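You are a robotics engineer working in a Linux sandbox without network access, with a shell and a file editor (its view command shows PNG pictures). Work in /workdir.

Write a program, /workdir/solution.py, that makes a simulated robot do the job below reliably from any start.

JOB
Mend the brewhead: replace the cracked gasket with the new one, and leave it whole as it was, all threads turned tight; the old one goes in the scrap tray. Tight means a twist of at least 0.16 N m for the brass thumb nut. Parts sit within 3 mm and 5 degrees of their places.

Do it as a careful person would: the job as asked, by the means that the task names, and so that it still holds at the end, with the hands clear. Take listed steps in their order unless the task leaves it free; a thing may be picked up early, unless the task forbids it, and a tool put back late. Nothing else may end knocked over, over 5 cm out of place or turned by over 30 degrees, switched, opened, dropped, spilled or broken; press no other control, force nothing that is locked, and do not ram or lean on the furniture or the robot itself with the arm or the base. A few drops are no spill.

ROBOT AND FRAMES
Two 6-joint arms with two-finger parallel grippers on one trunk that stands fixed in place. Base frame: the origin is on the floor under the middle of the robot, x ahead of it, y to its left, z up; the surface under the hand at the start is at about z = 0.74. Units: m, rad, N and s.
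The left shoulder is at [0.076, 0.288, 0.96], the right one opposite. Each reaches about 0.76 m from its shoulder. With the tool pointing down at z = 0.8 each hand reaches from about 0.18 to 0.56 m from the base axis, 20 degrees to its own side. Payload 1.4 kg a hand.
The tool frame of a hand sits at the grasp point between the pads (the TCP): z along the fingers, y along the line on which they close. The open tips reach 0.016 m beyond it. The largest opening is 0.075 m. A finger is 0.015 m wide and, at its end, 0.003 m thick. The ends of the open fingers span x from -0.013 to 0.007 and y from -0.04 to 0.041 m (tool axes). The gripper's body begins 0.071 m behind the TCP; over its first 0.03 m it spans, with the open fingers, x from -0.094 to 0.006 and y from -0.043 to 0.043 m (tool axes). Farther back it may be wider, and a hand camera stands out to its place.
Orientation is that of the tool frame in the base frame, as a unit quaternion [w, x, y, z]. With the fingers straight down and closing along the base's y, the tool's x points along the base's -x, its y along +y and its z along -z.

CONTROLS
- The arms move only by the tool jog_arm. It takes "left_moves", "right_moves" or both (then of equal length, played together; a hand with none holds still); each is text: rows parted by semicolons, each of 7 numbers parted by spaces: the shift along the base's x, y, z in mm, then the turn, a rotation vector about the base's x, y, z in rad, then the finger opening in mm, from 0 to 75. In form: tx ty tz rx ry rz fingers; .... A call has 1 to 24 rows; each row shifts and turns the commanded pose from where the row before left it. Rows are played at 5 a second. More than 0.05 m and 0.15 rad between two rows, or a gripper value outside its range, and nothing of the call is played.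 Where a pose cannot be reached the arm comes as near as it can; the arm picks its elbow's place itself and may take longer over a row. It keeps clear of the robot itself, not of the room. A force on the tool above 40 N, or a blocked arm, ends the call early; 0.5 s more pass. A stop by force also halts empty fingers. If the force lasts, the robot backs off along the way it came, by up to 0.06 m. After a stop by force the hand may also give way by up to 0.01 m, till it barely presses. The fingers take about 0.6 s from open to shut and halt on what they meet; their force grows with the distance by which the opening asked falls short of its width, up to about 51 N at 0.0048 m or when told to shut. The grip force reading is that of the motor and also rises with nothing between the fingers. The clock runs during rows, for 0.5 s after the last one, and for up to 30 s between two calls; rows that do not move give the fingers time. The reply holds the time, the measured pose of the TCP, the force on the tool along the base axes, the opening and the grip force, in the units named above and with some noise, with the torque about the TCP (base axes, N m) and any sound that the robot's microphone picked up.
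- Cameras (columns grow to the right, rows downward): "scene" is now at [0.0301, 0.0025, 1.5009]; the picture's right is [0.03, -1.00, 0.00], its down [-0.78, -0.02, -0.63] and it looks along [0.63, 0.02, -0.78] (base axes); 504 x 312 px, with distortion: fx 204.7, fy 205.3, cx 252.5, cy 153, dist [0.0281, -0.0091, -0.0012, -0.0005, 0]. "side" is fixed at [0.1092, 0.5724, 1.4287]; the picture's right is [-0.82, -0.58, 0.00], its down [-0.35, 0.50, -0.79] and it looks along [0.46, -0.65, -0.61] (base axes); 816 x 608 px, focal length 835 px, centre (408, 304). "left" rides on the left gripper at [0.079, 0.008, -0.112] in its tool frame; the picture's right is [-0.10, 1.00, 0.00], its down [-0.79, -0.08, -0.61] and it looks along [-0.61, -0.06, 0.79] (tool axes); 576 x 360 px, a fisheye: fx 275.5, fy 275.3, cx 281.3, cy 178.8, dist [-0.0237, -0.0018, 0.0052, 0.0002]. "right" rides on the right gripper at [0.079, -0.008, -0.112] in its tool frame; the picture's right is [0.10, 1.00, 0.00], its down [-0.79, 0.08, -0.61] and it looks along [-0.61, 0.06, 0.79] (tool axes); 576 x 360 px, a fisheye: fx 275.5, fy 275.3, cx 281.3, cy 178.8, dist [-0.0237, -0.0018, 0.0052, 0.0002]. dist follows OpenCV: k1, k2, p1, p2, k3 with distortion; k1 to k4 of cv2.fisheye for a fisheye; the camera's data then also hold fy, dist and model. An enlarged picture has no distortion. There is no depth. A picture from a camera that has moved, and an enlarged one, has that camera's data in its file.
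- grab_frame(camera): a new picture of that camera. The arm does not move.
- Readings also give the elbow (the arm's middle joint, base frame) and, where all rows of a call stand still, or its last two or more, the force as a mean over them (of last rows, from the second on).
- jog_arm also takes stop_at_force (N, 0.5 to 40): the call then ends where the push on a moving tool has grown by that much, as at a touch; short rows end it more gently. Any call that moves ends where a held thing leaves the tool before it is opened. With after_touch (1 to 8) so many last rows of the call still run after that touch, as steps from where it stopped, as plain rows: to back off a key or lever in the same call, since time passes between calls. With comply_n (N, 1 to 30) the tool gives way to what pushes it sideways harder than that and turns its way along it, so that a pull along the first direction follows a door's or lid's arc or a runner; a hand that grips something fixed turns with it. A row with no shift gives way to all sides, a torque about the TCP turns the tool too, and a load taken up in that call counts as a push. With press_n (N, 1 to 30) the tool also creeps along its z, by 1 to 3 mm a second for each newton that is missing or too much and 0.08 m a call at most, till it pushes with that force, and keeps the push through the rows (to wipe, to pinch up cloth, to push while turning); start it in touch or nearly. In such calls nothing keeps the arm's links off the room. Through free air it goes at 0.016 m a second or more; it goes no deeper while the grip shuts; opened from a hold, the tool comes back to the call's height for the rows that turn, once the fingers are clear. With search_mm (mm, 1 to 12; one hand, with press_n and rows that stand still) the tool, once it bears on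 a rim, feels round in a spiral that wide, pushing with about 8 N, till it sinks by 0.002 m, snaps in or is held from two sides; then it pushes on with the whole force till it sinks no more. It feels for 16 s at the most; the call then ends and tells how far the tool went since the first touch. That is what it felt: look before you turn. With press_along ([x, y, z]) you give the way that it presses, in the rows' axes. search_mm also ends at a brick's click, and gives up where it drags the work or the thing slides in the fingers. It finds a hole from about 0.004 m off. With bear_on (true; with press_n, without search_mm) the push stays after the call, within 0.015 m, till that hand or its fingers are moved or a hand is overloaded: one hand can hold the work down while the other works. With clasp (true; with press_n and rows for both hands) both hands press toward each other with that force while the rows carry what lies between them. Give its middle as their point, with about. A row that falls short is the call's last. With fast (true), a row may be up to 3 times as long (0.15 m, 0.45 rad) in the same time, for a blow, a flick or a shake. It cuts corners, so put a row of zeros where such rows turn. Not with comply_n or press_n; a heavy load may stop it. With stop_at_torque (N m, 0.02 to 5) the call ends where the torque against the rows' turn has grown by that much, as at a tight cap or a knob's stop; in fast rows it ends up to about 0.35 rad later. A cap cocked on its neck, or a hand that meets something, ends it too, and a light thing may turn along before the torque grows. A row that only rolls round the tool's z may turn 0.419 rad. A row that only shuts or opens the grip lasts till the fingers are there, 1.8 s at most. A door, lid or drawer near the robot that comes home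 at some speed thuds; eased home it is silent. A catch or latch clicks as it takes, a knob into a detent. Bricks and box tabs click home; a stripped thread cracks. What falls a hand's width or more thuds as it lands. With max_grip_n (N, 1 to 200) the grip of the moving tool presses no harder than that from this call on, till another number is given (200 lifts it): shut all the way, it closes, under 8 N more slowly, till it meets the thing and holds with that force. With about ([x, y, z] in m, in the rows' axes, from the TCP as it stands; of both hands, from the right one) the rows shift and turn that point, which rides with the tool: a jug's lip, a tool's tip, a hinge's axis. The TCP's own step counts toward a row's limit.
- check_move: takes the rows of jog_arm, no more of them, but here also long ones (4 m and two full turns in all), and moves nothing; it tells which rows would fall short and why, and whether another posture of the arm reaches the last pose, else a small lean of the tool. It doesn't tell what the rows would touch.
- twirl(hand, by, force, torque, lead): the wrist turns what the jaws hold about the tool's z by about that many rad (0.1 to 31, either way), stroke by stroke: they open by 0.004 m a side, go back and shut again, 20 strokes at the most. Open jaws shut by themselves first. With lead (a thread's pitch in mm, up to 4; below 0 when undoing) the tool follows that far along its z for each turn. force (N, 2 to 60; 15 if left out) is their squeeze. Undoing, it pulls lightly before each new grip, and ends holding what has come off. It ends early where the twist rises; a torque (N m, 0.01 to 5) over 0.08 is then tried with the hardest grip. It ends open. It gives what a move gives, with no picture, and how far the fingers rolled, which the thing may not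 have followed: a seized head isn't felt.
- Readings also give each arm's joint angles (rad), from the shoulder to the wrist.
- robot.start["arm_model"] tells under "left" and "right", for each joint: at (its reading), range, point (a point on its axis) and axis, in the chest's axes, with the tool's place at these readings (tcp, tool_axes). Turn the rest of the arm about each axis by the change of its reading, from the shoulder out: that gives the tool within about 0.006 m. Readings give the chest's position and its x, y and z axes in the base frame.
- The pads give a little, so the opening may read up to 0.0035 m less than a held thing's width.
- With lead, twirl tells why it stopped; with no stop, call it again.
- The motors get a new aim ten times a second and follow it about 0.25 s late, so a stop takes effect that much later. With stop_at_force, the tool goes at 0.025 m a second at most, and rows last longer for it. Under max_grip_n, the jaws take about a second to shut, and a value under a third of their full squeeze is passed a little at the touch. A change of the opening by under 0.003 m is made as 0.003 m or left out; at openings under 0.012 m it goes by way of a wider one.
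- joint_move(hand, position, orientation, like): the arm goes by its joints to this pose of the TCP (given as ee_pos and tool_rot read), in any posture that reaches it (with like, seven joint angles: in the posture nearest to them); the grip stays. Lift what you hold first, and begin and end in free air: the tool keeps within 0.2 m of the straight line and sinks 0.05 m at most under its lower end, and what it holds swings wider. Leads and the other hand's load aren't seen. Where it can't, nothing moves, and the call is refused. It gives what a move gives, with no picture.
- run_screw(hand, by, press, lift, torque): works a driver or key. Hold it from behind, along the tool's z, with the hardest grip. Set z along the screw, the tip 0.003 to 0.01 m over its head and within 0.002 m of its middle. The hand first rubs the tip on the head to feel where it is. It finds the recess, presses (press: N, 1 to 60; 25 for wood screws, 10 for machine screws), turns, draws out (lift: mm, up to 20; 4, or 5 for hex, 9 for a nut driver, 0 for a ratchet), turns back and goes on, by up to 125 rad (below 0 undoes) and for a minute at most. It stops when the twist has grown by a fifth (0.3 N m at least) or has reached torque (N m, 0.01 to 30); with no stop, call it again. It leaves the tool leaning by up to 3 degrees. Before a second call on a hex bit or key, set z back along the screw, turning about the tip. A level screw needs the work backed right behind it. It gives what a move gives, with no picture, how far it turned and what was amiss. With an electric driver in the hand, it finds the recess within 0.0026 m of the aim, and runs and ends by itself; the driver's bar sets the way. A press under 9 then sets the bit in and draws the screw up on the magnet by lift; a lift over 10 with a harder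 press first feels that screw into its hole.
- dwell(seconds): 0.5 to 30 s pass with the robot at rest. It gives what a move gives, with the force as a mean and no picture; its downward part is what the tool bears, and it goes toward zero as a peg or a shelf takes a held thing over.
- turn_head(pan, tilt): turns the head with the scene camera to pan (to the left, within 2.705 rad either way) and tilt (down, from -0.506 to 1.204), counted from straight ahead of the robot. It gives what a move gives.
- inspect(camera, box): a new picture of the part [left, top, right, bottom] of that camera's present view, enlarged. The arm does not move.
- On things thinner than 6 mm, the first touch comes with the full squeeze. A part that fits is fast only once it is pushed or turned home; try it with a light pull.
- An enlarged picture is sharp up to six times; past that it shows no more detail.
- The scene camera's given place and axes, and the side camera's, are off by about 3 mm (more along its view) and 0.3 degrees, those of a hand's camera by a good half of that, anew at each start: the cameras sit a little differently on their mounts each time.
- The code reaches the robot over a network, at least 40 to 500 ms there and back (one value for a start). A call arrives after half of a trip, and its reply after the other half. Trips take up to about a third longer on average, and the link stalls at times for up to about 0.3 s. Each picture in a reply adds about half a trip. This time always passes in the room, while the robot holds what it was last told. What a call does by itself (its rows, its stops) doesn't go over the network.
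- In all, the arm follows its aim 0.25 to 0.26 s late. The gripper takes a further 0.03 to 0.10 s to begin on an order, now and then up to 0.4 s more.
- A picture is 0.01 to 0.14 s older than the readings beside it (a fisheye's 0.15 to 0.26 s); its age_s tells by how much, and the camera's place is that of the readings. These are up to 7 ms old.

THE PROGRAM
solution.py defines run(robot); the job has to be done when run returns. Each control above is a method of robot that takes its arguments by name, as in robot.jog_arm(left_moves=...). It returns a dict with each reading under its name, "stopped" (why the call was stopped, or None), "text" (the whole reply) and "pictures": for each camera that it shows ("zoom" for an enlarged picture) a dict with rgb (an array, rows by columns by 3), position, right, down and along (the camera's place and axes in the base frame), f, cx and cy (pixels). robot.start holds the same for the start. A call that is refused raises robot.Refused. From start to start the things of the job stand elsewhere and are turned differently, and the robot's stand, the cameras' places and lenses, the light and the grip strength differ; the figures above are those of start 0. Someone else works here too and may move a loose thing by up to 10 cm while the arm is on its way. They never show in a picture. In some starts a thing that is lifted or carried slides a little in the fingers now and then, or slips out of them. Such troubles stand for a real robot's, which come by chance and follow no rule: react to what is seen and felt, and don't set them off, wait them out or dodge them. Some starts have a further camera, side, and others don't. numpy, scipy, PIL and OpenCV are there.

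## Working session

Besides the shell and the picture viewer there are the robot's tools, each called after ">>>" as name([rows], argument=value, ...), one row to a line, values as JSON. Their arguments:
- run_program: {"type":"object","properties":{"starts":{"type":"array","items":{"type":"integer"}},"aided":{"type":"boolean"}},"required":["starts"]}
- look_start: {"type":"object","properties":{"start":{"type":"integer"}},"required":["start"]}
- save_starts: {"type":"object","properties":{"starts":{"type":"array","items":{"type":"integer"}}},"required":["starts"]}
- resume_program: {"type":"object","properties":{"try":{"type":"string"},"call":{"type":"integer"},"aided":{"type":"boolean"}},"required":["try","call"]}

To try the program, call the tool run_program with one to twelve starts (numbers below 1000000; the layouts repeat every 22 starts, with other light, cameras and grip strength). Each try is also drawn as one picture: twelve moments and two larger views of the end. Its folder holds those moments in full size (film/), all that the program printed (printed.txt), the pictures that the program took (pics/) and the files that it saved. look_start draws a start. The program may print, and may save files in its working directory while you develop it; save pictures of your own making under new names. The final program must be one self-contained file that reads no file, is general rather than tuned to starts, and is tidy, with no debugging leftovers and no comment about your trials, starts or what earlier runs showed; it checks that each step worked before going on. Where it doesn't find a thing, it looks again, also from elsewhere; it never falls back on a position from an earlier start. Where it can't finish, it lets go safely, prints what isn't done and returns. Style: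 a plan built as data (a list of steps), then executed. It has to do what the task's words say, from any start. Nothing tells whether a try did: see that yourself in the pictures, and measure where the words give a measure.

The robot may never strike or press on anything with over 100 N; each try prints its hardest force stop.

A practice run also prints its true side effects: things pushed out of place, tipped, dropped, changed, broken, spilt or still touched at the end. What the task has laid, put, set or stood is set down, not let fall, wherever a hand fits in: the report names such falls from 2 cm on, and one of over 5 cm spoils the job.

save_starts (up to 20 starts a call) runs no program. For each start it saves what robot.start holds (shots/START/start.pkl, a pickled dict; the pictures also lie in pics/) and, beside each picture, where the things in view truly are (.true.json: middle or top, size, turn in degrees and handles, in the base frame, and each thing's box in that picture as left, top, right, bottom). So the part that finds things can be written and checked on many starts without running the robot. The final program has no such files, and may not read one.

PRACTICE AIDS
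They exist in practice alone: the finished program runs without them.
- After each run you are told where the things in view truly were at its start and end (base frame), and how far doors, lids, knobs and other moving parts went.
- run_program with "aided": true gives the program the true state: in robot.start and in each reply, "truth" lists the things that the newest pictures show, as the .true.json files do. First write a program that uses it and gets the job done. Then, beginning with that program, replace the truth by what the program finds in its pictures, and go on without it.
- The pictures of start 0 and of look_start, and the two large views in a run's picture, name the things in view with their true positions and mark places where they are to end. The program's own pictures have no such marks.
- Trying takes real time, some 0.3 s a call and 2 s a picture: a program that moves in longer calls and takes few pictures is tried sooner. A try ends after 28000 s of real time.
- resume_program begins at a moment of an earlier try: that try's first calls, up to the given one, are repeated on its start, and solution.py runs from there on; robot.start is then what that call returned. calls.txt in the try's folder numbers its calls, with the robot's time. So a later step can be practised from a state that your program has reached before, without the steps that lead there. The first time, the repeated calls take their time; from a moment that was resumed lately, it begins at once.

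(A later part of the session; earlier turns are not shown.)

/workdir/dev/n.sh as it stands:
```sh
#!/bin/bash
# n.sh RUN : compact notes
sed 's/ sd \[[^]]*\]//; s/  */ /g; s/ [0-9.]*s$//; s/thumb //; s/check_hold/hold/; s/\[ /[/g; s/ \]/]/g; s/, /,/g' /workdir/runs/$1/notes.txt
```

>>> run_program(starts=[97,133,134,136,138,140,142,143], aided=true)

```text
start 97: the program ran to its end; ended at 2070 s after 1401 calls; force stops 0; side effects: none; picture: runs/019_start97/film.png
truly, at the start (base frame, m): new gasket middle [0.484, -0.006, 0.746], turned -54.0 degrees; shower screen middle [0.55, 0.13, 0.807], turned -90.0 degrees; black clamp plate middle [0.55, 0.13, 0.81], turned -90.0 degrees; brass thumb nut middle [0.55, 0.176, 0.824], turned -90.0 degrees; brass thumb nut middle [0.55, 0.084, 0.824], turned -90.0 degrees; cracked gasket middle [0.55, 0.13, 0.796], turned -90.0 degrees; scrap tray top [0.55, -0.19, 0.744], turned -90.0 degrees; scrap tray middle [0.55, -0.19, 0.752], turned -90.0 degrees
truly, at the end (base frame, m): new gasket middle [0.55, 0.129, 0.796], turned -51.0 degrees; shower screen middle [0.55, 0.129, 0.807], turned -90.0 degrees; black clamp plate middle [0.55, 0.13, 0.81], turned 90.0 degrees; brass thumb nut middle [0.727, 0.342, 0.753], turned -177.0 degrees; brass thumb nut middle [0.55, 0.084, 0.824], turned -29.0 degrees; cracked gasket middle [0.551, -0.19, 0.75], turned -90.0 degrees; scrap tray top [0.55, -0.19, 0.744], turned -90.0 degrees; scrap tray middle [0.55, -0.19, 0.752], turned -90.0 degrees
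Stopped: the second thumb nut is nowhere to be seen. Not done: screw on the second thumb n

start 133: the program ran to its end; ended at 1922 s after 1247 calls; force stops 0; side effects: none; picture: runs/019_start133/film.png
truly, at the start (base frame, m): new gasket middle [0.498, -0.03, 0.746], turned -80.0 degrees; shower screen middle [0.55, 0.13, 0.807], turned -90.0 degrees; black clamp plate middle [0.55, 0.13, 0.81], turned -90.0 degrees; brass thumb nut middle [0.55, 0.176, 0.824], turned -90.0 degrees; brass thumb nut middle [0.55, 0.084, 0.824], turned -90.0 degrees; cracked gasket middle [0.55, 0.13, 0.796], turned -90.0 degrees; scrap tray top [0.55, -0.19, 0.744], turned -90.0 degrees; scrap tray middle [0.55, -0.19, 0.752], turned -90.0 degrees
truly, at the end (base frame, m): new gasket middle [0.551, 0.13, 0.796], turned -81.0 degrees; shower screen middle [0.551, 0.13, 0.807], turned -90.0 degrees; black clamp plate middle [0.55, 0.131, 0.81], turned -90.0 degrees; brass thumb nut middle [0.55, 0.176, 0.824], turned 80.0 degrees; brass thumb nut middle [0.55, 0.084, 0.824], turned 76.0 degrees; cracked gasket middle [0.552, -0.191, 0.75], turned -114.0 degrees; scrap tray top [0.55, -0.19, 0.744], turned -90.0 degrees; scrap tray middle [0.55, -0.19, 0.752], turned -90.0 degrees
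The brewhead is mended, and the cracked gasket lies in the scrap tray.

start 134: the program ran to its end; ended at 1633 s after 1005 calls; force stops 0; side effects: none; picture: runs/019_start134/film.png
truly, at the start (base frame, m): new gasket middle [0.477, -0.054, 0.746], turned -84.0 degrees; shower screen middle [0.55, 0.13, 0.807], turned -90.0 degrees; black clamp plate middle [0.55, 0.13, 0.81], turned -90.0 degrees; brass thumb nut middle [0.55, 0.176, 0.824], turned -90.0 degrees; brass thumb nut middle [0.55, 0.084, 0.824], turned -90.0 degrees; cracked gasket middle [0.55, 0.13, 0.796], turned -90.0 degrees; scrap tray top [0.55, -0.19, 0.744], turned -90.0 degrees; scrap tray middle [0.55, -0.19, 0.752], turned -90.0 degrees
truly, at the end (base frame, m): new gasket middle [0.551, 0.13, 0.796], turned -83.0 degrees; shower screen middle [0.551, 0.13, 0.807], turned -89.0 degrees; black clamp plate middle [0.551, 0.13, 0.81], turned -90.0 degrees; brass thumb nut middle [0.55, 0.176, 0.824], turned 65.0 degrees; brass thumb nut middle [0.55, 0.084, 0.824], turned -64.0 degrees; cracked gasket middle [0.559, -0.191, 0.75], turned -91.0 degrees; scrap tray top [0.553, -0.189, 0.744], turned -90.0 degrees; scrap tray middle [0.553, -0.189, 0.752], turned -90.0 degrees
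The brewhead is mended, and the cracked gasket lies in the scrap tray.

start 136: the program ran to its end; ended at 1741 s after 1110 calls; force stops 0; side effects: none; picture: runs/019_start136/film.png
truly, at the start (base frame, m): new gasket middle [0.479, -0.057, 0.746], turned -81.0 degrees; shower screen middle [0.55, 0.13, 0.807], turned -90.0 degrees; black clamp plate middle [0.55, 0.13, 0.81], turned -90.0 degrees; brass thumb nut middle [0.55, 0.176, 0.824], turned -90.0 degrees; brass thumb nut middle [0.55, 0.084, 0.824], turned -90.0 degrees; cracked gasket middle [0.55, 0.13, 0.796], turned -90.0 degrees; scrap tray top [0.55, -0.19, 0.744], turned -90.0 degrees; scrap tray middle [0.55, -0.19, 0.752], turned -90.0 degrees
truly, at the end (base frame, m): new gasket middle [0.551, 0.13, 0.796], turned -81.0 degrees; shower screen middle [0.551, 0.13, 0.807], turned 93.0 degrees; black clamp plate middle [0.551, 0.131, 0.81], turned -90.0 degrees; brass thumb nut middle [0.55, 0.176, 0.824], turned -11.0 degrees; brass thumb nut middle [0.55, 0.084, 0.824], turned 78.0 degrees; cracked gasket middle [0.551, -0.193, 0.75], turned -93.0 degrees; scrap tray top [0.551, -0.19, 0.744], turned -90.0 degrees; scrap tray middle [0.551, -0.19, 0.752], turned -90.0 degrees
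The brewhead is mended, and the cracked gasket lies in the scrap tray.

start 138: the program ran to its end; ended at 613 s after 308 calls; force stops 0; side effects: none; picture: runs/019_start138/film.png
truly, at the start (base frame, m): new gasket middle [0.502, -0.051, 0.746], turned -111.0 degrees; shower screen middle [0.55, 0.13, 0.807], turned -90.0 degrees; black clamp plate middle [0.55, 0.13, 0.81], turned -90.0 degrees; brass thumb nut middle [0.55, 0.176, 0.824], turned -90.0 degrees; brass thumb nut middle [0.55, 0.084, 0.824], turned -90.0 degrees; cracked gasket middle [0.55, 0.13, 0.796], turned -90.0 degrees; scrap tray top [0.55, -0.19, 0.744], turned -90.0 degrees; scrap tray middle [0.55, -0.19, 0.752], turned -90.0 degrees
truly, at the end (base frame, m): new gasket middle [0.502, -0.051, 0.746], turned -111.0 degrees; shower screen middle [0.55, 0.13, 0.807], turned -90.0 degrees; black clamp plate middle [0.549, 0.13, 0.81], turned -90.0 degrees; brass thumb nut middle [0.585, 0.181, 0.761], turned -37.0 degrees; brass thumb nut middle [0.396, 0.132, 0.748], turned -6.0 degrees; cracked gasket middle [0.55, 0.13, 0.796], turned -90.0 degrees; scrap tray top [0.55, -0.19, 0.744], turned -90.0 degrees; scrap tray middle [0.55, -0.19, 0.752], turned -90.0 degrees
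Stopped: no hand can get at the second thumb nut. Not done: take off the second thumb nut;

start 140: the program ran to its end; ended at 1506 s after 882 calls; force stops 0; side effects: none; picture: runs/019_start140/film.png
truly, at the start (base frame, m): new gasket middle [0.459, -0.066, 0.746], turned -76.0 degrees; shower screen middle [0.55, 0.13, 0.807], turned -90.0 degrees; black clamp plate middle [0.55, 0.13, 0.81], turned -90.0 degrees; brass thumb nut middle [0.55, 0.176, 0.824], turned -90.0 degrees; brass thumb nut middle [0.55, 0.084, 0.824], turned -90.0 degrees; cracked gasket middle [0.55, 0.13, 0.796], turned -90.0 degrees; scrap tray top [0.55, -0.19, 0.744], turned -90.0 degrees; scrap tray middle [0.55, -0.19, 0.752], turned -90.0 degrees
truly, at the end (base frame, m): new gasket middle [0.551, 0.13, 0.796], turned -79.0 degrees; shower screen middle [0.551, 0.13, 0.807], turned -89.0 degrees; black clamp plate middle [0.551, 0.131, 0.81], turned -90.0 degrees; brass thumb nut middle [0.55, 0.176, 0.824], turned -127.0 degrees; brass thumb nut middle [0.55, 0.084, 0.824], turned 55.0 degrees; cracked gasket middle [0.555, -0.192, 0.75], turned -94.0 degrees; scrap tray top [0.55, -0.19, 0.744], turned -90.0 degrees; scrap tray middle [0.55, -0.19, 0.752], turned -90.0 degrees
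The brewhead is mended, and the cracked gasket lies in the scrap tray.

start 142: the program ran to its end; ended at 1954 s after 880 calls; force stops 0; side effects: none; picture: runs/019_start142/film.png
truly, at the start (base frame, m): new gasket middle [0.501, -0.033, 0.746], turned -66.0 degrees; shower screen middle [0.55, 0.13, 0.807], turned -90.0 degrees; black clamp plate middle [0.55, 0.13, 0.81], turned -90.0 degrees; brass thumb nut middle [0.55, 0.176, 0.824], turned -90.0 degrees; brass thumb nut middle [0.55, 0.084, 0.824], turned -90.0 degrees; cracked gasket middle [0.55, 0.13, 0.796], turned -90.0 degrees; scrap tray top [0.55, -0.19, 0.744], turned -90.0 degrees; scrap tray middle [0.55, -0.19, 0.752], turned -90.0 degrees
truly, at the end (base frame, m): new gasket middle [0.551, 0.13, 0.796], turned -68.0 degrees; shower screen middle [0.551, 0.13, 0.807], turned -90.0 degrees; black clamp plate middle [0.55, 0.131, 0.81], turned -90.0 degrees; brass thumb nut middle [0.55, 0.176, 0.824], turned 68.0 degrees; brass thumb nut middle [0.55, 0.084, 0.824], turned 56.0 degrees; cracked gasket middle [0.558, -0.191, 0.75], turned -89.0 degrees; scrap tray top [0.552, -0.189, 0.744], turned -90.0 degrees; scrap tray middle [0.552, -0.189, 0.752], turned -90.0 degrees
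The brewhead is mended, and the cracked gasket lies in the scrap tray.

start 143: the program ran to its end; ended at 1735 s after 1066 calls; force stops 0; side effects: none; picture: runs/019_start143/film.png
truly, at the start (base frame, m): new gasket middle [0.461, -0.012, 0.746], turned -54.0 degrees; shower screen middle [0.55, 0.13, 0.807], turned -90.0 degrees; black clamp plate middle [0.55, 0.13, 0.81], turned -90.0 degrees; brass thumb nut middle [0.55, 0.176, 0.824], turned -90.0 degrees; brass thumb nut middle [0.55, 0.084, 0.824], turned -90.0 degrees; cracked gasket middle [0.55, 0.13, 0.796], turned -90.0 degrees; scrap tray top [0.55, -0.19, 0.744], turned -90.0 degrees; scrap tray middle [0.55, -0.19, 0.752], turned -90.0 degrees
truly, at the end (base frame, m): new gasket middle [0.551, 0.13, 0.796], turned -56.0 degrees; shower screen middle [0.55, 0.13, 0.807], turned -90.0 degrees; black clamp plate middle [0.55, 0.131, 0.81], turned -90.0 degrees; brass thumb nut middle [0.55, 0.176, 0.824], turned -114.0 degrees; brass thumb nut middle [0.55, 0.084, 0.824], turned -5.0 degrees; cracked gasket middle [0.551, -0.19, 0.75], turned -96.0 degrees; scrap tray top [0.55, -0.189, 0.744], turned -90.0 degrees; scrap tray middle [0.55, -0.189, 0.752], turned -90.0 degrees
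The brewhead is mended, and the cracked gasket lies in the scrap tray.
```

```bash
cd /workdir/dev; python3 drops.py 019 2>&1 | head -70; ls src; cat build.py
```

```text
== 019_start133 108:.57.52.46.98.15.12.39.55.48.98.96 (531,-76,745) t0; |nut carry 220: (458,161,753) t91; |nut lift 262: (431,190,748) t179; 262 M(first nut has not come) 315: (388,132,754) t89; |screen carry 481: (464,240,752) t0; |screen lift 516: (454,243,751) t0; 516 M(shower screen has not come) 563: (384,267,752) t0; |gasket carry 605: (379,44,746) t0; |gasket carry 638: (397,5,746) t0; |screen lift 779 M(shower screen has not come) |screen lift 802 M(shower screen has not come) |screen carry 835: (369,256,751) t0; 981: (398,130,749) t0;
== 019_start134 130 M(held thing left tool) |nut lift 178: (355,175,748) t178; 178 M(first nut has not come) |nut carry 210: (350,124,754) t91; |nut carry 241: (333,107,748) t0; |nut carry 271: (324,127,747) t180; 316: (393,132,754) t90; 737: (400,127,748) t0;
== 019_start136 |gasket carry 370: (557,-210,746) t0 e6/t0; |screen carry 487: (350,229,752) t180; |screen carry 520: (332,229,752) t180; 565: (389,292,752) t180; |screen lift 595: (385,293,752) t180; 595 M(shower screen has not come) 646: (369,224,752) t180; |screen lift 677: (366,225,752) t180; 677 M(shower screen has not come) 731: (377,227,752) t0;
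== 019_start138 |nut lift 307:.40.29.00.43.44.29.15.33.02.46.87.80 (585,180,762) t89; 307 M(second nut has not come) 307  FAIL(no hand can get at the)
== 019_start140 |nut carry 245: (320,207,750) t0; |clamp lift 531 M(clamp plate has not come) |clamp carry 563: (515,291,744) t0;
== 019_start142 |clamp carry 313:.04.36.20.30.07.24.78.73 (466,186,749) t5; |gasket lift 406 M(cracked gasket has not come)
== 019_start143 |nut carry 262: (435,170,748) t179; |nut lift 295: (433,172,748) t179; 295 M(second nut has not come) 340: (384,198,754) t90; |gasket carry 474: (552,-190,748) t0; |gasket carry 502: (550,-210,748) t0; |gasket carry 533: (552,-211,748) t0; 914: (393,131,749) t0;
== 019_start97 |gasket carry 369: (415,-35,746) t0; |gasket carry 407: (435,-68,746) t0; |gasket carry 438: (557,-213,748) t0; |clamp carry 614: (491,254,745) t0; 806: (454,141,748) t0; 806 M(second nut was not where) |nut lift 839: (433,152,753) t90; 839 M(second nut has not come) 884: (399,128,749) t0; |nut lift 919: (382,144,753) t90; 919 M(second nut has not come) |nut lift 960: (353,158,748) t179; 960 M(second nut has not come) 1005: (396,130,754) t89; |nut carry 1048: (419,166,747) t179; 1092: (397,130,754) t89; 1135: (399,129,749) t0; |nut carry 1284:.49.81.34.46.45.24.37.55.25.56.52.68.35.64 (505,127,778) t100 e78/t0; 1400 .51.82.27.00.42.39.31.32.24.30.00.49.55 FAIL(the second nut is nowh)
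10_geometry.py
20_shapes.py
30_pictures.py
40_arm.py
50_bench.py
60_hands.py
70_job.py
"""build.py [clean] [resume RUN STEP] [extra files...]"""
import sys, glob, pickle, zlib, base64
a=sys.argv[1:]
src=''.join(open(f).read() for f in sorted(glob.glob('/workdir/dev/src/*.py')))
if a[:1]!=['clean']:
    src+=open('/workdir/dev/hooks.py').read()
    if a[:1]==['resume']:
        raw=open('/workdir/runs/%s/state%02d.pkl'%(a[1],int(a[2])),'rb').read(); st=pickle.loads(raw)
        src+='resume_from(%r)\n'%base64.b64encode(zlib.compress(raw)).decode(); print('resume',a[1],'call',st['call'],st['step']); a=a[3:]
    for f in a: src+=open(f).read()
open('/workdir/solution.py','w').write(src); compile(src,'s','exec'); print(src.count('\n'),'lines')
```

```bash
cd /workdir/dev; python3 build.py clean; awk 'length>120' ../solution.py | wc -l; sed -n 1,520p ../solution.py
```

```text
1557 lines
0
"""Mend the brewhead: take it apart, swap the gasket, and build it up again.

Lengths are in mm and angles in rad; poses are 4 x 4 matrices in the base frame.
Things are found by fitting their outlines to enlarged pictures. The brewhead also
serves as a landmark, from which each arm learns how far its readings are off.
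"""
import math
import time
from contextlib import suppress
from dataclasses import dataclass
from itertools import product

import cv2
import numpy as np
from numpy.linalg import inv, norm
from scipy.spatial import ConvexHull
from scipy.spatial.distance import cdist
from scipy.spatial.transform import Rotation

DEG = math.pi / 180
UP = np.array([0.0, 0.0, 1.0])


class Stuck(Exception):
    """A step cannot be finished."""


class Mishap(Exception):
    """Something went wrong that a fresh try of the step can put right."""


# ---------------------------------------------------------------- geometry

def frame(turn=np.eye(3), at=(0, 0, 0)):
    pose = np.eye(4)
    pose[:3, :3], pose[:3, 3] = turn, at
    return pose


def rotation(vector):
    return cv2.Rodrigues(np.array(vector, float))[0]


def shift(x, y, z):
    return frame(at=(x, y, z))


def level(at, yaw=0.0):
    return frame(rotation(UP * yaw), at)


def apply(pose, points):
    return np.asarray(points, float) @ pose[:3, :3].T + pose[:3, 3]


def offset(pose, origin):
    """The shift and rotation vector that lead from origin to pose."""
    turn = Rotation.from_matrix(pose[:3, :3] @ origin[:3, :3].T).as_rotvec()
    return np.r_[pose[:3, 3] - origin[:3, 3], turn]


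def nudged(pose, step):
    return frame(rotation(step[3:]) @ pose[:3, :3], pose[:3, 3] + step[:3])


def yaw_of(pose):
    return math.atan2(pose[1, 0], pose[0, 0])


def raised(pose, height):
    return shift(0, 0, height) @ pose


def turned(pose, yaw):
    return frame(rotation(UP * yaw) @ pose[:3, :3], pose[:3, 3])


def tilt_of(pose):
    return math.acos(np.clip(pose[2, 2], -1, 1))


def wrap(angle, period=2 * math.pi):
    return (angle + period / 2) % period - period / 2


def circle(radius, count=24, centre=(0, 0)):
    angles = np.arange(count) * 2 * math.pi / count
    return radius * np.c_[np.cos(angles), np.sin(angles)] + centre


def rectangle(half_x, half_y, centre=(0, 0)):
    return np.array([(1, 1), (-1, 1), (-1, -1), (1, -1)]) * (half_x, half_y) + centre


def prism(outline, low, high):
    return np.array([(x, y, z) for x, y in outline for z in (low, high)], float)


def faces(points):
    """The planes that bound the convex hull of the points."""
    return np.unique(ConvexHull(points).equations.round(6), axis=0)


def blocked(eye, points, solids):
    """Which of the points one of the convex solids hides from the eye."""
    hidden = np.zeros(len(points), bool)
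    for planes in solids:
        slope = (points - eye) @ planes[:, :3].T + 1e-9
        cut = -(planes[:, :3] @ eye + planes[:, 3] + 0.25) / slope
        enters = np.maximum(np.where(slope < 0, cut, 0).max(1), 0)
        hidden |= enters < np.minimum(np.where(slope > 0, cut, 1).min(1), 1)
    return hidden


# ---------------------------------------------------------------- shapes

class Shape:
    """A thing as a camera sees it: points along its edges, and solids that hide them.

    The origin is the middle of its foot, and z is its axis.
    """

    def __init__(self, period=0.0, tilts=(0,)):
        self.period = period  # the turn after which it looks the same; 0 if it is round
        self.tilts = tilts  # about which it may come to lie after a fall, in degrees
        self.samples = np.zeros((0, 7))  # point, tangent, shows only as a silhouette
        self.drums = []
        self.solids = []
        self.corners = np.zeros((0, 3))
        self.core = np.zeros((0, 3))  # points well inside it

    def edge(self, outline, z, counts=(1,), rounded=False):
        rows = []
        for i, (a, b) in enumerate(zip(outline, np.roll(outline, -1, 0))):
            count = counts[i % len(counts)]
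            for t in (np.arange(count) + 1) / (count + 1):
                rows.append([*(a + (b - a) * t), z, *((b - a) / norm(b - a)), 0, rounded])
        self.samples = np.r_[self.samples, rows]

    def rim(self, radius, z, count=48, centre=(0, 0), rounded=False):
        self.edge(circle(radius / math.cos(math.pi / count), count, centre), z, rounded=rounded)

    def block(self, outline, low, high):
        points = prism(outline, low, high)
        self.solids.append(faces(points))
        self.corners = np.r_[self.corners, points]
        self.core = np.r_[self.core, (points + points.mean(0)) / 2]
        self.radius, self.height = norm(self.corners[:, :2], axis=1).max(), self.corners[:, 2].max()
        self.middle = UP * self.height / 2

    def drum(self, radius, low, high, count, centre=(0, 0), bore=0):
        heights = low + (high - low) * (np.arange(count) + 1) / (count + 1)
        self.drums.append((np.array(centre, float), radius, heights))
        outer, inner = circle(radius, 24, centre), circle(bore * 1.04, 24, centre)
        if not bore:
            return self.block(outer, low, high)
        for i in range(0, 24, 2):
            self.block([outer[i - 2], outer[i - 1], outer[i], inner[i], inner[i - 2]], low, high)

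    def seen_from(self, eye):
        """The edge points that show from there, and their tangents."""
        rows = [self.samples]
        for centre, radius, heights in self.drums:
            away = eye[:2] - centre
            spread = math.acos(min(1.0, radius / norm(away)))
            for side in (1, -1):
                angle = math.atan2(away[1], away[0]) + side * spread
                x, y = centre + radius * np.array([math.cos(angle), math.sin(angle)])
                rows.append(np.reshape([(x, y, z, 0, 0, side, 0) for z in heights], (-1, 7)))
        rows = np.concatenate(rows)
        rays = rows[:, :3] - eye
        beyond = rows[:, :3] + 5 * rows[:, 6:] * rays / norm(rays, axis=1, keepdims=True)
        rows = rows[~blocked(eye, beyond, self.solids)]
        return rows[:, :3], rows[:, 3:6]

    def resting(self, turn, place):
        """Its pose when, turned so, it rests with its middle over the place."""
        return frame(turn, np.subtract(place, (*(turn @ self.middle)[:2], (self.corners @ turn[2]).min())))

    def attitudes(self, yaw, tilts):
        """Turns that cover the ways in which it can lie at these tilts."""
        spins = yaw + np.arange(-self.period / 2, self.period / 2 + DEG, 10 * DEG)
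        axes = np.concatenate([circle(tilt * DEG, max(1, round(12 * math.sin(tilt * DEG)))) for tilt in tilts])
        return [rotation((*axis, 0)) @ rotation(UP * spin) for axis in axes for spin in spins]

    def distances(self, points, limit):
        """About how far from the shape those of the points are that lie within the limit."""
        near = ((points > self.corners.min(0) - limit) & (points < self.corners.max(0) + limit)).all(1)
        gaps = np.min([(points[near] @ planes[:, :3].T + planes[:, 3]).max(1) for planes in self.solids], axis=0)
        return gaps[gaps < limit]


STUD_Y, STUD_TOP = 46.0, 90.4


def body_shape():
    shape = Shape(period=2 * math.pi)
    shape.edge(rectangle(49.8, 84.8), 6.8, (20, 34), rounded=True)
    shape.edge(rectangle(49.7, 84.7), 0.5, (20, 34))
    shape.block(rectangle(49.7, 84.7), 0, 6.8)
    shape.edge(rectangle(7.1, 25.1, (-41.6, 0)), 8.3, (7, 22))
    for screw in rectangle(38, 73):
        shape.rim(4.75, 8.3, 10, screw)
    shape.rim(33, 8.2, 40)
    shape.drum(33, 8, 40, 8)
    half = np.array([(35.8, 14.2), (12.9, 59.8), (-12.9, 59.8), (-35.8, 14.2)])
    flange = np.r_[half, -half]
    shape.edge(flange, 40.3, (16, 7))
    shape.edge(flange, 49.5, (16, 7), rounded=True)
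    shape.block(flange, 40.3, 49.5)
    shape.block(circle(16), 50, 55)
    for y in (STUD_Y, -STUD_Y):
        shape.drum(3.85, 52, STUD_TOP - 1.5, 14, (0, y))
        shape.rim(2.96, STUD_TOP, 16, (0, y))
    return shape


def nut_shape():
    shape = Shape(tilts=(0, 22, 45, 90, 158, 180))
    shape.rim(8, 0, 32)
    shape.drum(8, 0, 5.2, 2)
    shape.rim(13.8, 5.2)
    shape.rim(13.6, 17)
    shape.rim(5.05, 17, 20)
    shape.drum(13.8, 5.2, 17, 7, bore=5)
    return shape


def clamp_shape():
    shape = Shape(period=math.pi, tilts=(0, 18, 40, 85))
    quarter = np.r_[circle(27.8, 72)[1:11], [(14.4, 24.2), (12.5, 27.5), (11.8, 31)], circle(11.8, 36, (0, STUD_Y))[:9]]
    half = np.r_[[(27.8, 0)], quarter, [(0, STUD_Y + 11.8)], quarter[::-1] * (-1, 1)]
    outline = np.r_[half, -half]
    counts = np.ceil(norm(np.roll(outline, -1, 0) - outline, axis=1) / 3).astype(int)
    shape.edge(outline, 0.1, counts)
    shape.edge(outline, 8.8, counts)
    shape.rim(20.1, 8.9)
    shape.drum(27.8, 0, 9, 3, bore=20)
    for side in (1, -1):
        shape.drum(11.8, 0, 9, 3, (0, side * STUD_Y), bore=5)
        shape.rim(5.1, 8.9, 16, (0, side * STUD_Y))
        shape.block(rectangle(11.8, 9, (0, side * 31)), 0, 9)
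    return shape


def screen_shape():
    shape = Shape(tilts=(0, 22, 120, 158, 180))
    shape.rim(16, 0)
    shape.drum(16, 0, 6, 0)
    shape.rim(25.9, 6)
    shape.rim(25.9, 10)
    shape.drum(25.9, 6, 10, 2)
    shape.drum(18.9, 10, 21, 5)
    shape.rim(17.8, 22)
    shape.block(circle(17.8), 21, 22)
    return shape


def gasket_shape():
    shape = Shape(tilts=(0, 22, 45, 90))
    for outer, inner in ((0.4, 1), (11.6, 11)):
        shape.rim(25.9, outer, 60)
        shape.rim(17, inner, 40)
    shape.drum(25.9, 1, 11, 5, bore=17)
    return shape


def tray_shape():
    shape = Shape(period=math.pi)
    bends = [circle(10, 16, centre)[np.arange(4 * i, 4 * i + 5) % 16] for i, centre in enumerate(rectangle(40, 50))]
    for z in (0.5, 24.5):
        shape.edge(np.concatenate(bends), z, (1, 1, 1, 1, 18))
    shape.block(np.concatenate(bends), 0, 4)
    for side in (1, -1):
        shape.block(rectangle(2, 54, (side * 48, 0)), 0, 24.5)
        shape.block(rectangle(44, 2, (0, side * 58)), 0, 24.5)
    return shape


BODY, NUT, CLAMP = body_shape(), nut_shape(), clamp_shape()
SCREEN, GASKET, TRAY = screen_shape(), gasket_shape(), tray_shape()

PAD = np.array([-1.0, 0.0, 9.5])  # middle of the finger blades, in the tool frame


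def finger_corners(opening, side, margin=0.0):
    near, far = -margin, margin
    corners = [(x, y, 16 + far) for x in (6 + far, -6 + near) for y in (near, 3 + far)]
    corners += [(x, y, -72) for x in (5 + far, -78) for y in (near, 32 + far)]
    return np.array([(x, side * (opening / 2 + y), z) for x, y, z in corners])


def hand_shape(opening):
    """The gripper, a little enlarged, as it stands in its own camera's view."""
    shape = Shape()
    shape.solids = [faces(finger_corners(opening, side, 1.0)) for side in (1, -1)]
    shape.block(rectangle(52, 70, (-42, 0)), -150, -64)
    return shape


def hand_points(opening):
    """Points along the fingers' edges, under the gripper's body and round its camera."""
    points = []
    for side in (1, -1):
        corners = finger_corners(opening, side)
        points += [corners[:4] + (corners[4:] - corners[:4]) * t for t in np.linspace(0, 1, 15)]
    points += [[(x, y, -71) for x in range(-94, 7, 20) for y in range(-60, 61, 20)]]
    points += [[(x, y, z) for x, z in ((55, -105), (78, -100), (100, -95), (105, -130)) for y in (-28, 0, 28)]]
    return np.concatenate(points)


@dataclass(frozen=True)
class Grip:
    width: float  # of the part between the fingers
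    height: float  # of the pads' middle over the part's foot
    squeeze: float  # N
    aside: float = 0.0  # from the part's axis to the middle between the fingers
    by_faces: bool = False  # the fingers close along the part's axis

    @property
    def opening(self):
        return self.width + 18


@dataclass(eq=False)
class Thing:
    name: str
    shape: Shape
    colour: tuple  # logarithm of its red, green and blue over those of the table
    seat: tuple = None  # its place on the brewhead
    mouth: float = 0.0  # how far above its seat it meets what it fits on
    grips: tuple = ()  # for when it stands, the usual one first
    rescues: tuple = ()  # grips for when it has tumbled
    grip: Grip = None  # the one in use
    pose: np.ndarray = None

    @property
    def middle(self):
        return apply(self.pose, self.shape.middle)

    @property
    def bottom(self):
        return apply(self.pose, self.shape.corners)[:, 2].min()

    @property
    def tumbled(self):
        return tilt_of(self.pose) > (63 if self.shape is CLAMP else 33) * DEG


NUT_RIM, NUT_FACES = Grip(27.5, 12.3, 40), Grip(17, 8.5, 40, by_faces=True)
CLAMP_WAIST, CLAMP_WALL = Grip(55, 9.5, 50), Grip(7, 9.5, 50, aside=24)
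CLAMP_FACES = Grip(9, 4.5, 50, aside=22, by_faces=True)
SCREEN_DOME, SCREEN_FLANGE = Grip(38, 20, 40), Grip(52, 8.5, 30)
GASKET_WALL, GASKET_RIM = Grip(8, 15.2, 25, aside=21.5), Grip(51, 8, 8)


def job_things():
    brass, black, steel = (0.0, -0.25, -0.95), (-0.8, -0.8, -0.8), (0.3, 0.3, 0.4)
    red, brown, blue = (0.1, -0.75, -0.85), (-0.6, -0.75, -0.85), (-0.85, -0.3, -0.05)
    gasket = (0, 0, 50), 5, (GASKET_WALL, GASKET_RIM), (GASKET_RIM,)
    nut = STUD_TOP - 75.3, (NUT_RIM,), (NUT_RIM, NUT_FACES), NUT_RIM
    return [
        Thing("brewhead", BODY, brass),
        Thing("scrap tray", TRAY, blue),
        Thing("new gasket", GASKET, red, *gasket),
        Thing("cracked gasket", GASKET, brown, *gasket),
        Thing("shower screen", SCREEN, steel, (0, 0, 56), 6, (SCREEN_DOME,), (SCREEN_FLANGE,)),
        Thing("clamp plate", CLAMP, black, (0, 0, 66), STUD_TOP - 66, (CLAMP_WAIST, CLAMP_WALL), (CLAMP_FACES,)),
        Thing("first thumb nut", NUT, brass, (0, -STUD_Y, 75.3), *nut),
        Thing("second thumb nut", NUT, brass, (0, STUD_Y, 75.3), *nut),
    ]


# ---------------------------------------------------------------- pictures

def camera_pose(picture):
    axes = np.c_[picture["right"], picture["down"], picture["along"]]
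    return frame(Rotation.from_matrix(axes).as_matrix(), np.array(picture["position"]) * 1000)


def box_around(lens, points, margin=6):
    """The box in a camera's plain picture that holds these points (camera frame)."""
    sideways = np.maximum(norm(points[:, :2], axis=1), 1e-6)
    angle = np.minimum(np.arctan2(sideways, points[:, 2]), 1.3)
    fisheye = lens.get("model") == "fisheye"
    radius = angle * (1 + lens["dist"][0] * angle ** 2) if fisheye else np.tan(angle)
    pixels = lens["f"] * points[:, :2] * (radius / sideways)[:, None] + (lens["cx"], lens["cy"])
    size = np.array(lens["rgb"].shape[1::-1])
    low = np.clip(pixels.min(0) - margin, 0, size - 30)
    high = np.clip(pixels.max(0) + margin, low + 30, size)
    return [int(value) for value in (*low, *high)]


@dataclass
class Match:
    pose: np.ndarray
    score: float = 0.0  # the share of the outline that the picture confirms
    spread: np.ndarray = None  # covariance of the pose, in the thing's own axes


def best_of(*matches):
    return max(matches, key=lambda match: match.score)


class View:
    """An enlarged picture, with the camera's pose and the things that may hide others."""

    CHANNELS = np.array([[0.33, 0.4, 0.7], [0.34, 0.4, -0.7], [0.33, -0.8, 0.0]], np.float32)
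    ENOUGH = 70  # fewer edge points than this make a fit less telling

    def __init__(self, picture, camera, depth, screens):
        self.camera, self.screens = camera, screens
        rgb = np.asarray(picture["rgb"], np.float32)
        scale = 0.5 if picture["f"] / depth > 6 else 1.0
        self.rgb = cv2.resize(rgb, None, fx=scale, fy=scale, interpolation=cv2.INTER_AREA)
        self.f = picture["f"] * scale
        self.centre = np.array([picture["cx"], picture["cy"]]) * scale - 0.5
        self.size = np.array(self.rgb.shape[1::-1])
        self.per_mm = self.f / depth
        self.close = max(1.0, 0.33 * self.per_mm)  # pixels by which a true edge may be off
        self.image = cv2.GaussianBlur(self.rgb, (0, 0), 0.8) @ self.CHANNELS
        self.ridges = None

    def pixels(self, points):
        local = apply(inv(self.camera), points)
        return self.f * local[:, :2] / np.maximum(local[:, 2:], 1.0) + self.centre

    def visible(self, points):
        pixels = self.pixels(points)
        shown = ((pixels > 3) & (pixels < self.size - 4)).all(1)
        for shape, pose in self.screens:
            back = inv(pose)
            shown &= ~blocked(apply(back, self.camera[:3, 3]), apply(back, points), shape.solids)
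        return shown

    def outline(self, shape, pose):
        points, tangents = shape.seen_from(apply(inv(pose), self.camera[:3, 3]))
        shown = self.visible(apply(pose, points))
        return points[shown], tangents[shown]

    def trace(self, pose, points, tangents):
        """Where the edge points fall in the picture, and the edges' normals there."""
        pixels = self.pixels(apply(pose, points))
        along = self.pixels(apply(pose, points + 0.1 * tangents)) - pixels
        along /= norm(along, axis=1, keepdims=True) + 1e-12
        return pixels, along[:, ::-1] * (1, -1)

    def nearest_edges(self, pixels, normals, reach):
        """How far along each normal the picture has an edge, and how clear that edge is."""
        steps = np.arange(-reach - 2, reach + 3)
        profile = 0
        for aside in (-1.5, 0, 1.5):
            starts = pixels + aside * normals[:, ::-1] * (1, -1)
            grid = (starts[:, None] + steps[:, None] * normals[:, None]).astype(np.float32)
            profile += cv2.remap(self.image, grid, None, cv2.INTER_LINEAR, borderMode=cv2.BORDER_REPLICATE)
        slope = norm(profile[:, 2:] - profile[:, :-2], axis=2) / 6
        before, here, after, steps = slope[:, :-2], slope[:, 1:-1], slope[:, 2:], steps[2:-2]
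        peaks = np.where((here >= before) & (here > after), np.minimum(here, 15), 0)
        best = np.arange(len(pixels)), (peaks * np.exp(-2 * (steps / reach) ** 2)).argmax(1)
        bend = np.minimum(before[best] - 2 * here[best] + after[best], -1e-6)
        fine = np.clip(0.5 * (before[best] - after[best]) / bend, -0.5, 0.5)
        return steps[best[1]] + fine, np.clip((peaks[best] - 2) / 8, 0, 1)

    def score(self, pixels, normals):
        """The share of an outline that lies on edges, less what a busy background would give by chance."""
        edges = [self.nearest_edges(pixels + aside * normals, normals, 3) for aside in (0, 6, -6)]
        hits, *beside = [(abs(misses) < self.close) * np.minimum(3 * clarity, 1) for misses, clarity in edges]
        weights = 1 / (cdist(pixels, pixels) < 0.5 * self.per_mm).sum(1)
        return hits @ weights / max(weights.sum(), self.ENOUGH) - max(0.0, np.mean(beside) - 0.22)

    def refine(self, shape, pose, guess, doubt):
        """Pull the outline onto the picture's edges; doubt tells how far off the guess may be."""
        prior = np.diag(1 / np.square(doubt))
        for turn, reach in enumerate((12, 9, 7, 5, 4, 3, 3)):
            if turn % 3 == 0:
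                points, tangents = self.outline(shape, pose)
                if len(points) < 20:
                    return Match(pose)
            pixels, normals = self.trace(pose, points, tangents)
            misses, clarity = self.nearest_edges(pixels, normals, reach)
            seen = inv(self.camera) @ pose
            local = apply(seen, points)
            pull = np.c_[normals, -(normals * local[:, :2]).sum(1) / local[:, 2]]
            pull = pull * self.f / local[:, 2:] @ seen[:3, :3]
            slopes = np.c_[pull, np.cross(points, pull)]
            back, step = offset(inv(pose) @ guess, np.eye(4)), np.zeros(6)
            for _ in range(4):
                weights = clarity / (1 + (5 * (misses - slopes @ step) / reach) ** 2) / self.close ** 2 / 2
                weighted = slopes.T * weights
                spread = inv(weighted @ slopes + prior)
                step = spread @ (weighted @ misses + prior @ back)
            pose = pose @ nudged(np.eye(4), step)
        return Match(pose, self.score(*self.trace(pose, points, tangents)), spread)

    def likely_shifts(self, shape, pose, span):
        """Shifts of the outline, by up to span pixels, that lay it on edges of the same direction."""
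        if self.ridges is None:
            dx, dy = cv2.Sobel(self.image, -1, 1, 0) / 8, cv2.Sobel(self.image, -1, 0, 1) / 8
            xx, xy, yy = (dx * dx).sum(2), (dx * dy).sum(2), (dy * dy).sum(2)
            self.ridges = []
            for c, s in circle(1, 16)[:8]:
                power = c * c * xx + 2 * c * s * xy + s * s * yy
                ridge = np.clip((np.sqrt(abs(power)) - 2) / 8, 0, 1) * (power > 0.87 * (xx + yy))
                ridge = cv2.dilate(ridge.astype(np.float32), np.ones((5, 5)))
                ridge = cv2.GaussianBlur(ridge, (0, 0), 2)[::3, ::3]
                self.ridges.append(ridge - 0.6 * cv2.blur(ridge, (11, 11)))
        pixels, normals = self.trace(pose, *self.outline(shape, pose))
        sectors = np.round(np.arctan2(normals[:, 1], normals[:, 0]) * 8 / math.pi).astype(int) % 8
        half = int(span / 3) + 1
        padded = np.pad(self.ridges, ((0, 0), (half, half), (half, half)))
        votes = np.zeros((2 * half + 1, 2 * half + 1), np.float32)
        for (u, v), sector in zip(np.round(pixels / 3).astype(int), sectors):
            votes += padded[sector, v:v + 2 * half + 1, u:u + 2 * half + 1]
        votes /= max(len(pixels), self.ENOUGH)
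        peaks = np.argwhere((votes == cv2.dilate(votes, np.ones((5, 5)))) & (votes > 0))
        return [(votes[v, u], 3.0 * np.array([u - half, v - half])) for v, u in peaks]

    def find(self, shape, guesses, doubt, span, tries=3, penalty=lambda pose: 0.0):
        """The best fit of the shape within about span mm of one of the guessed poses."""
        starts = []
```

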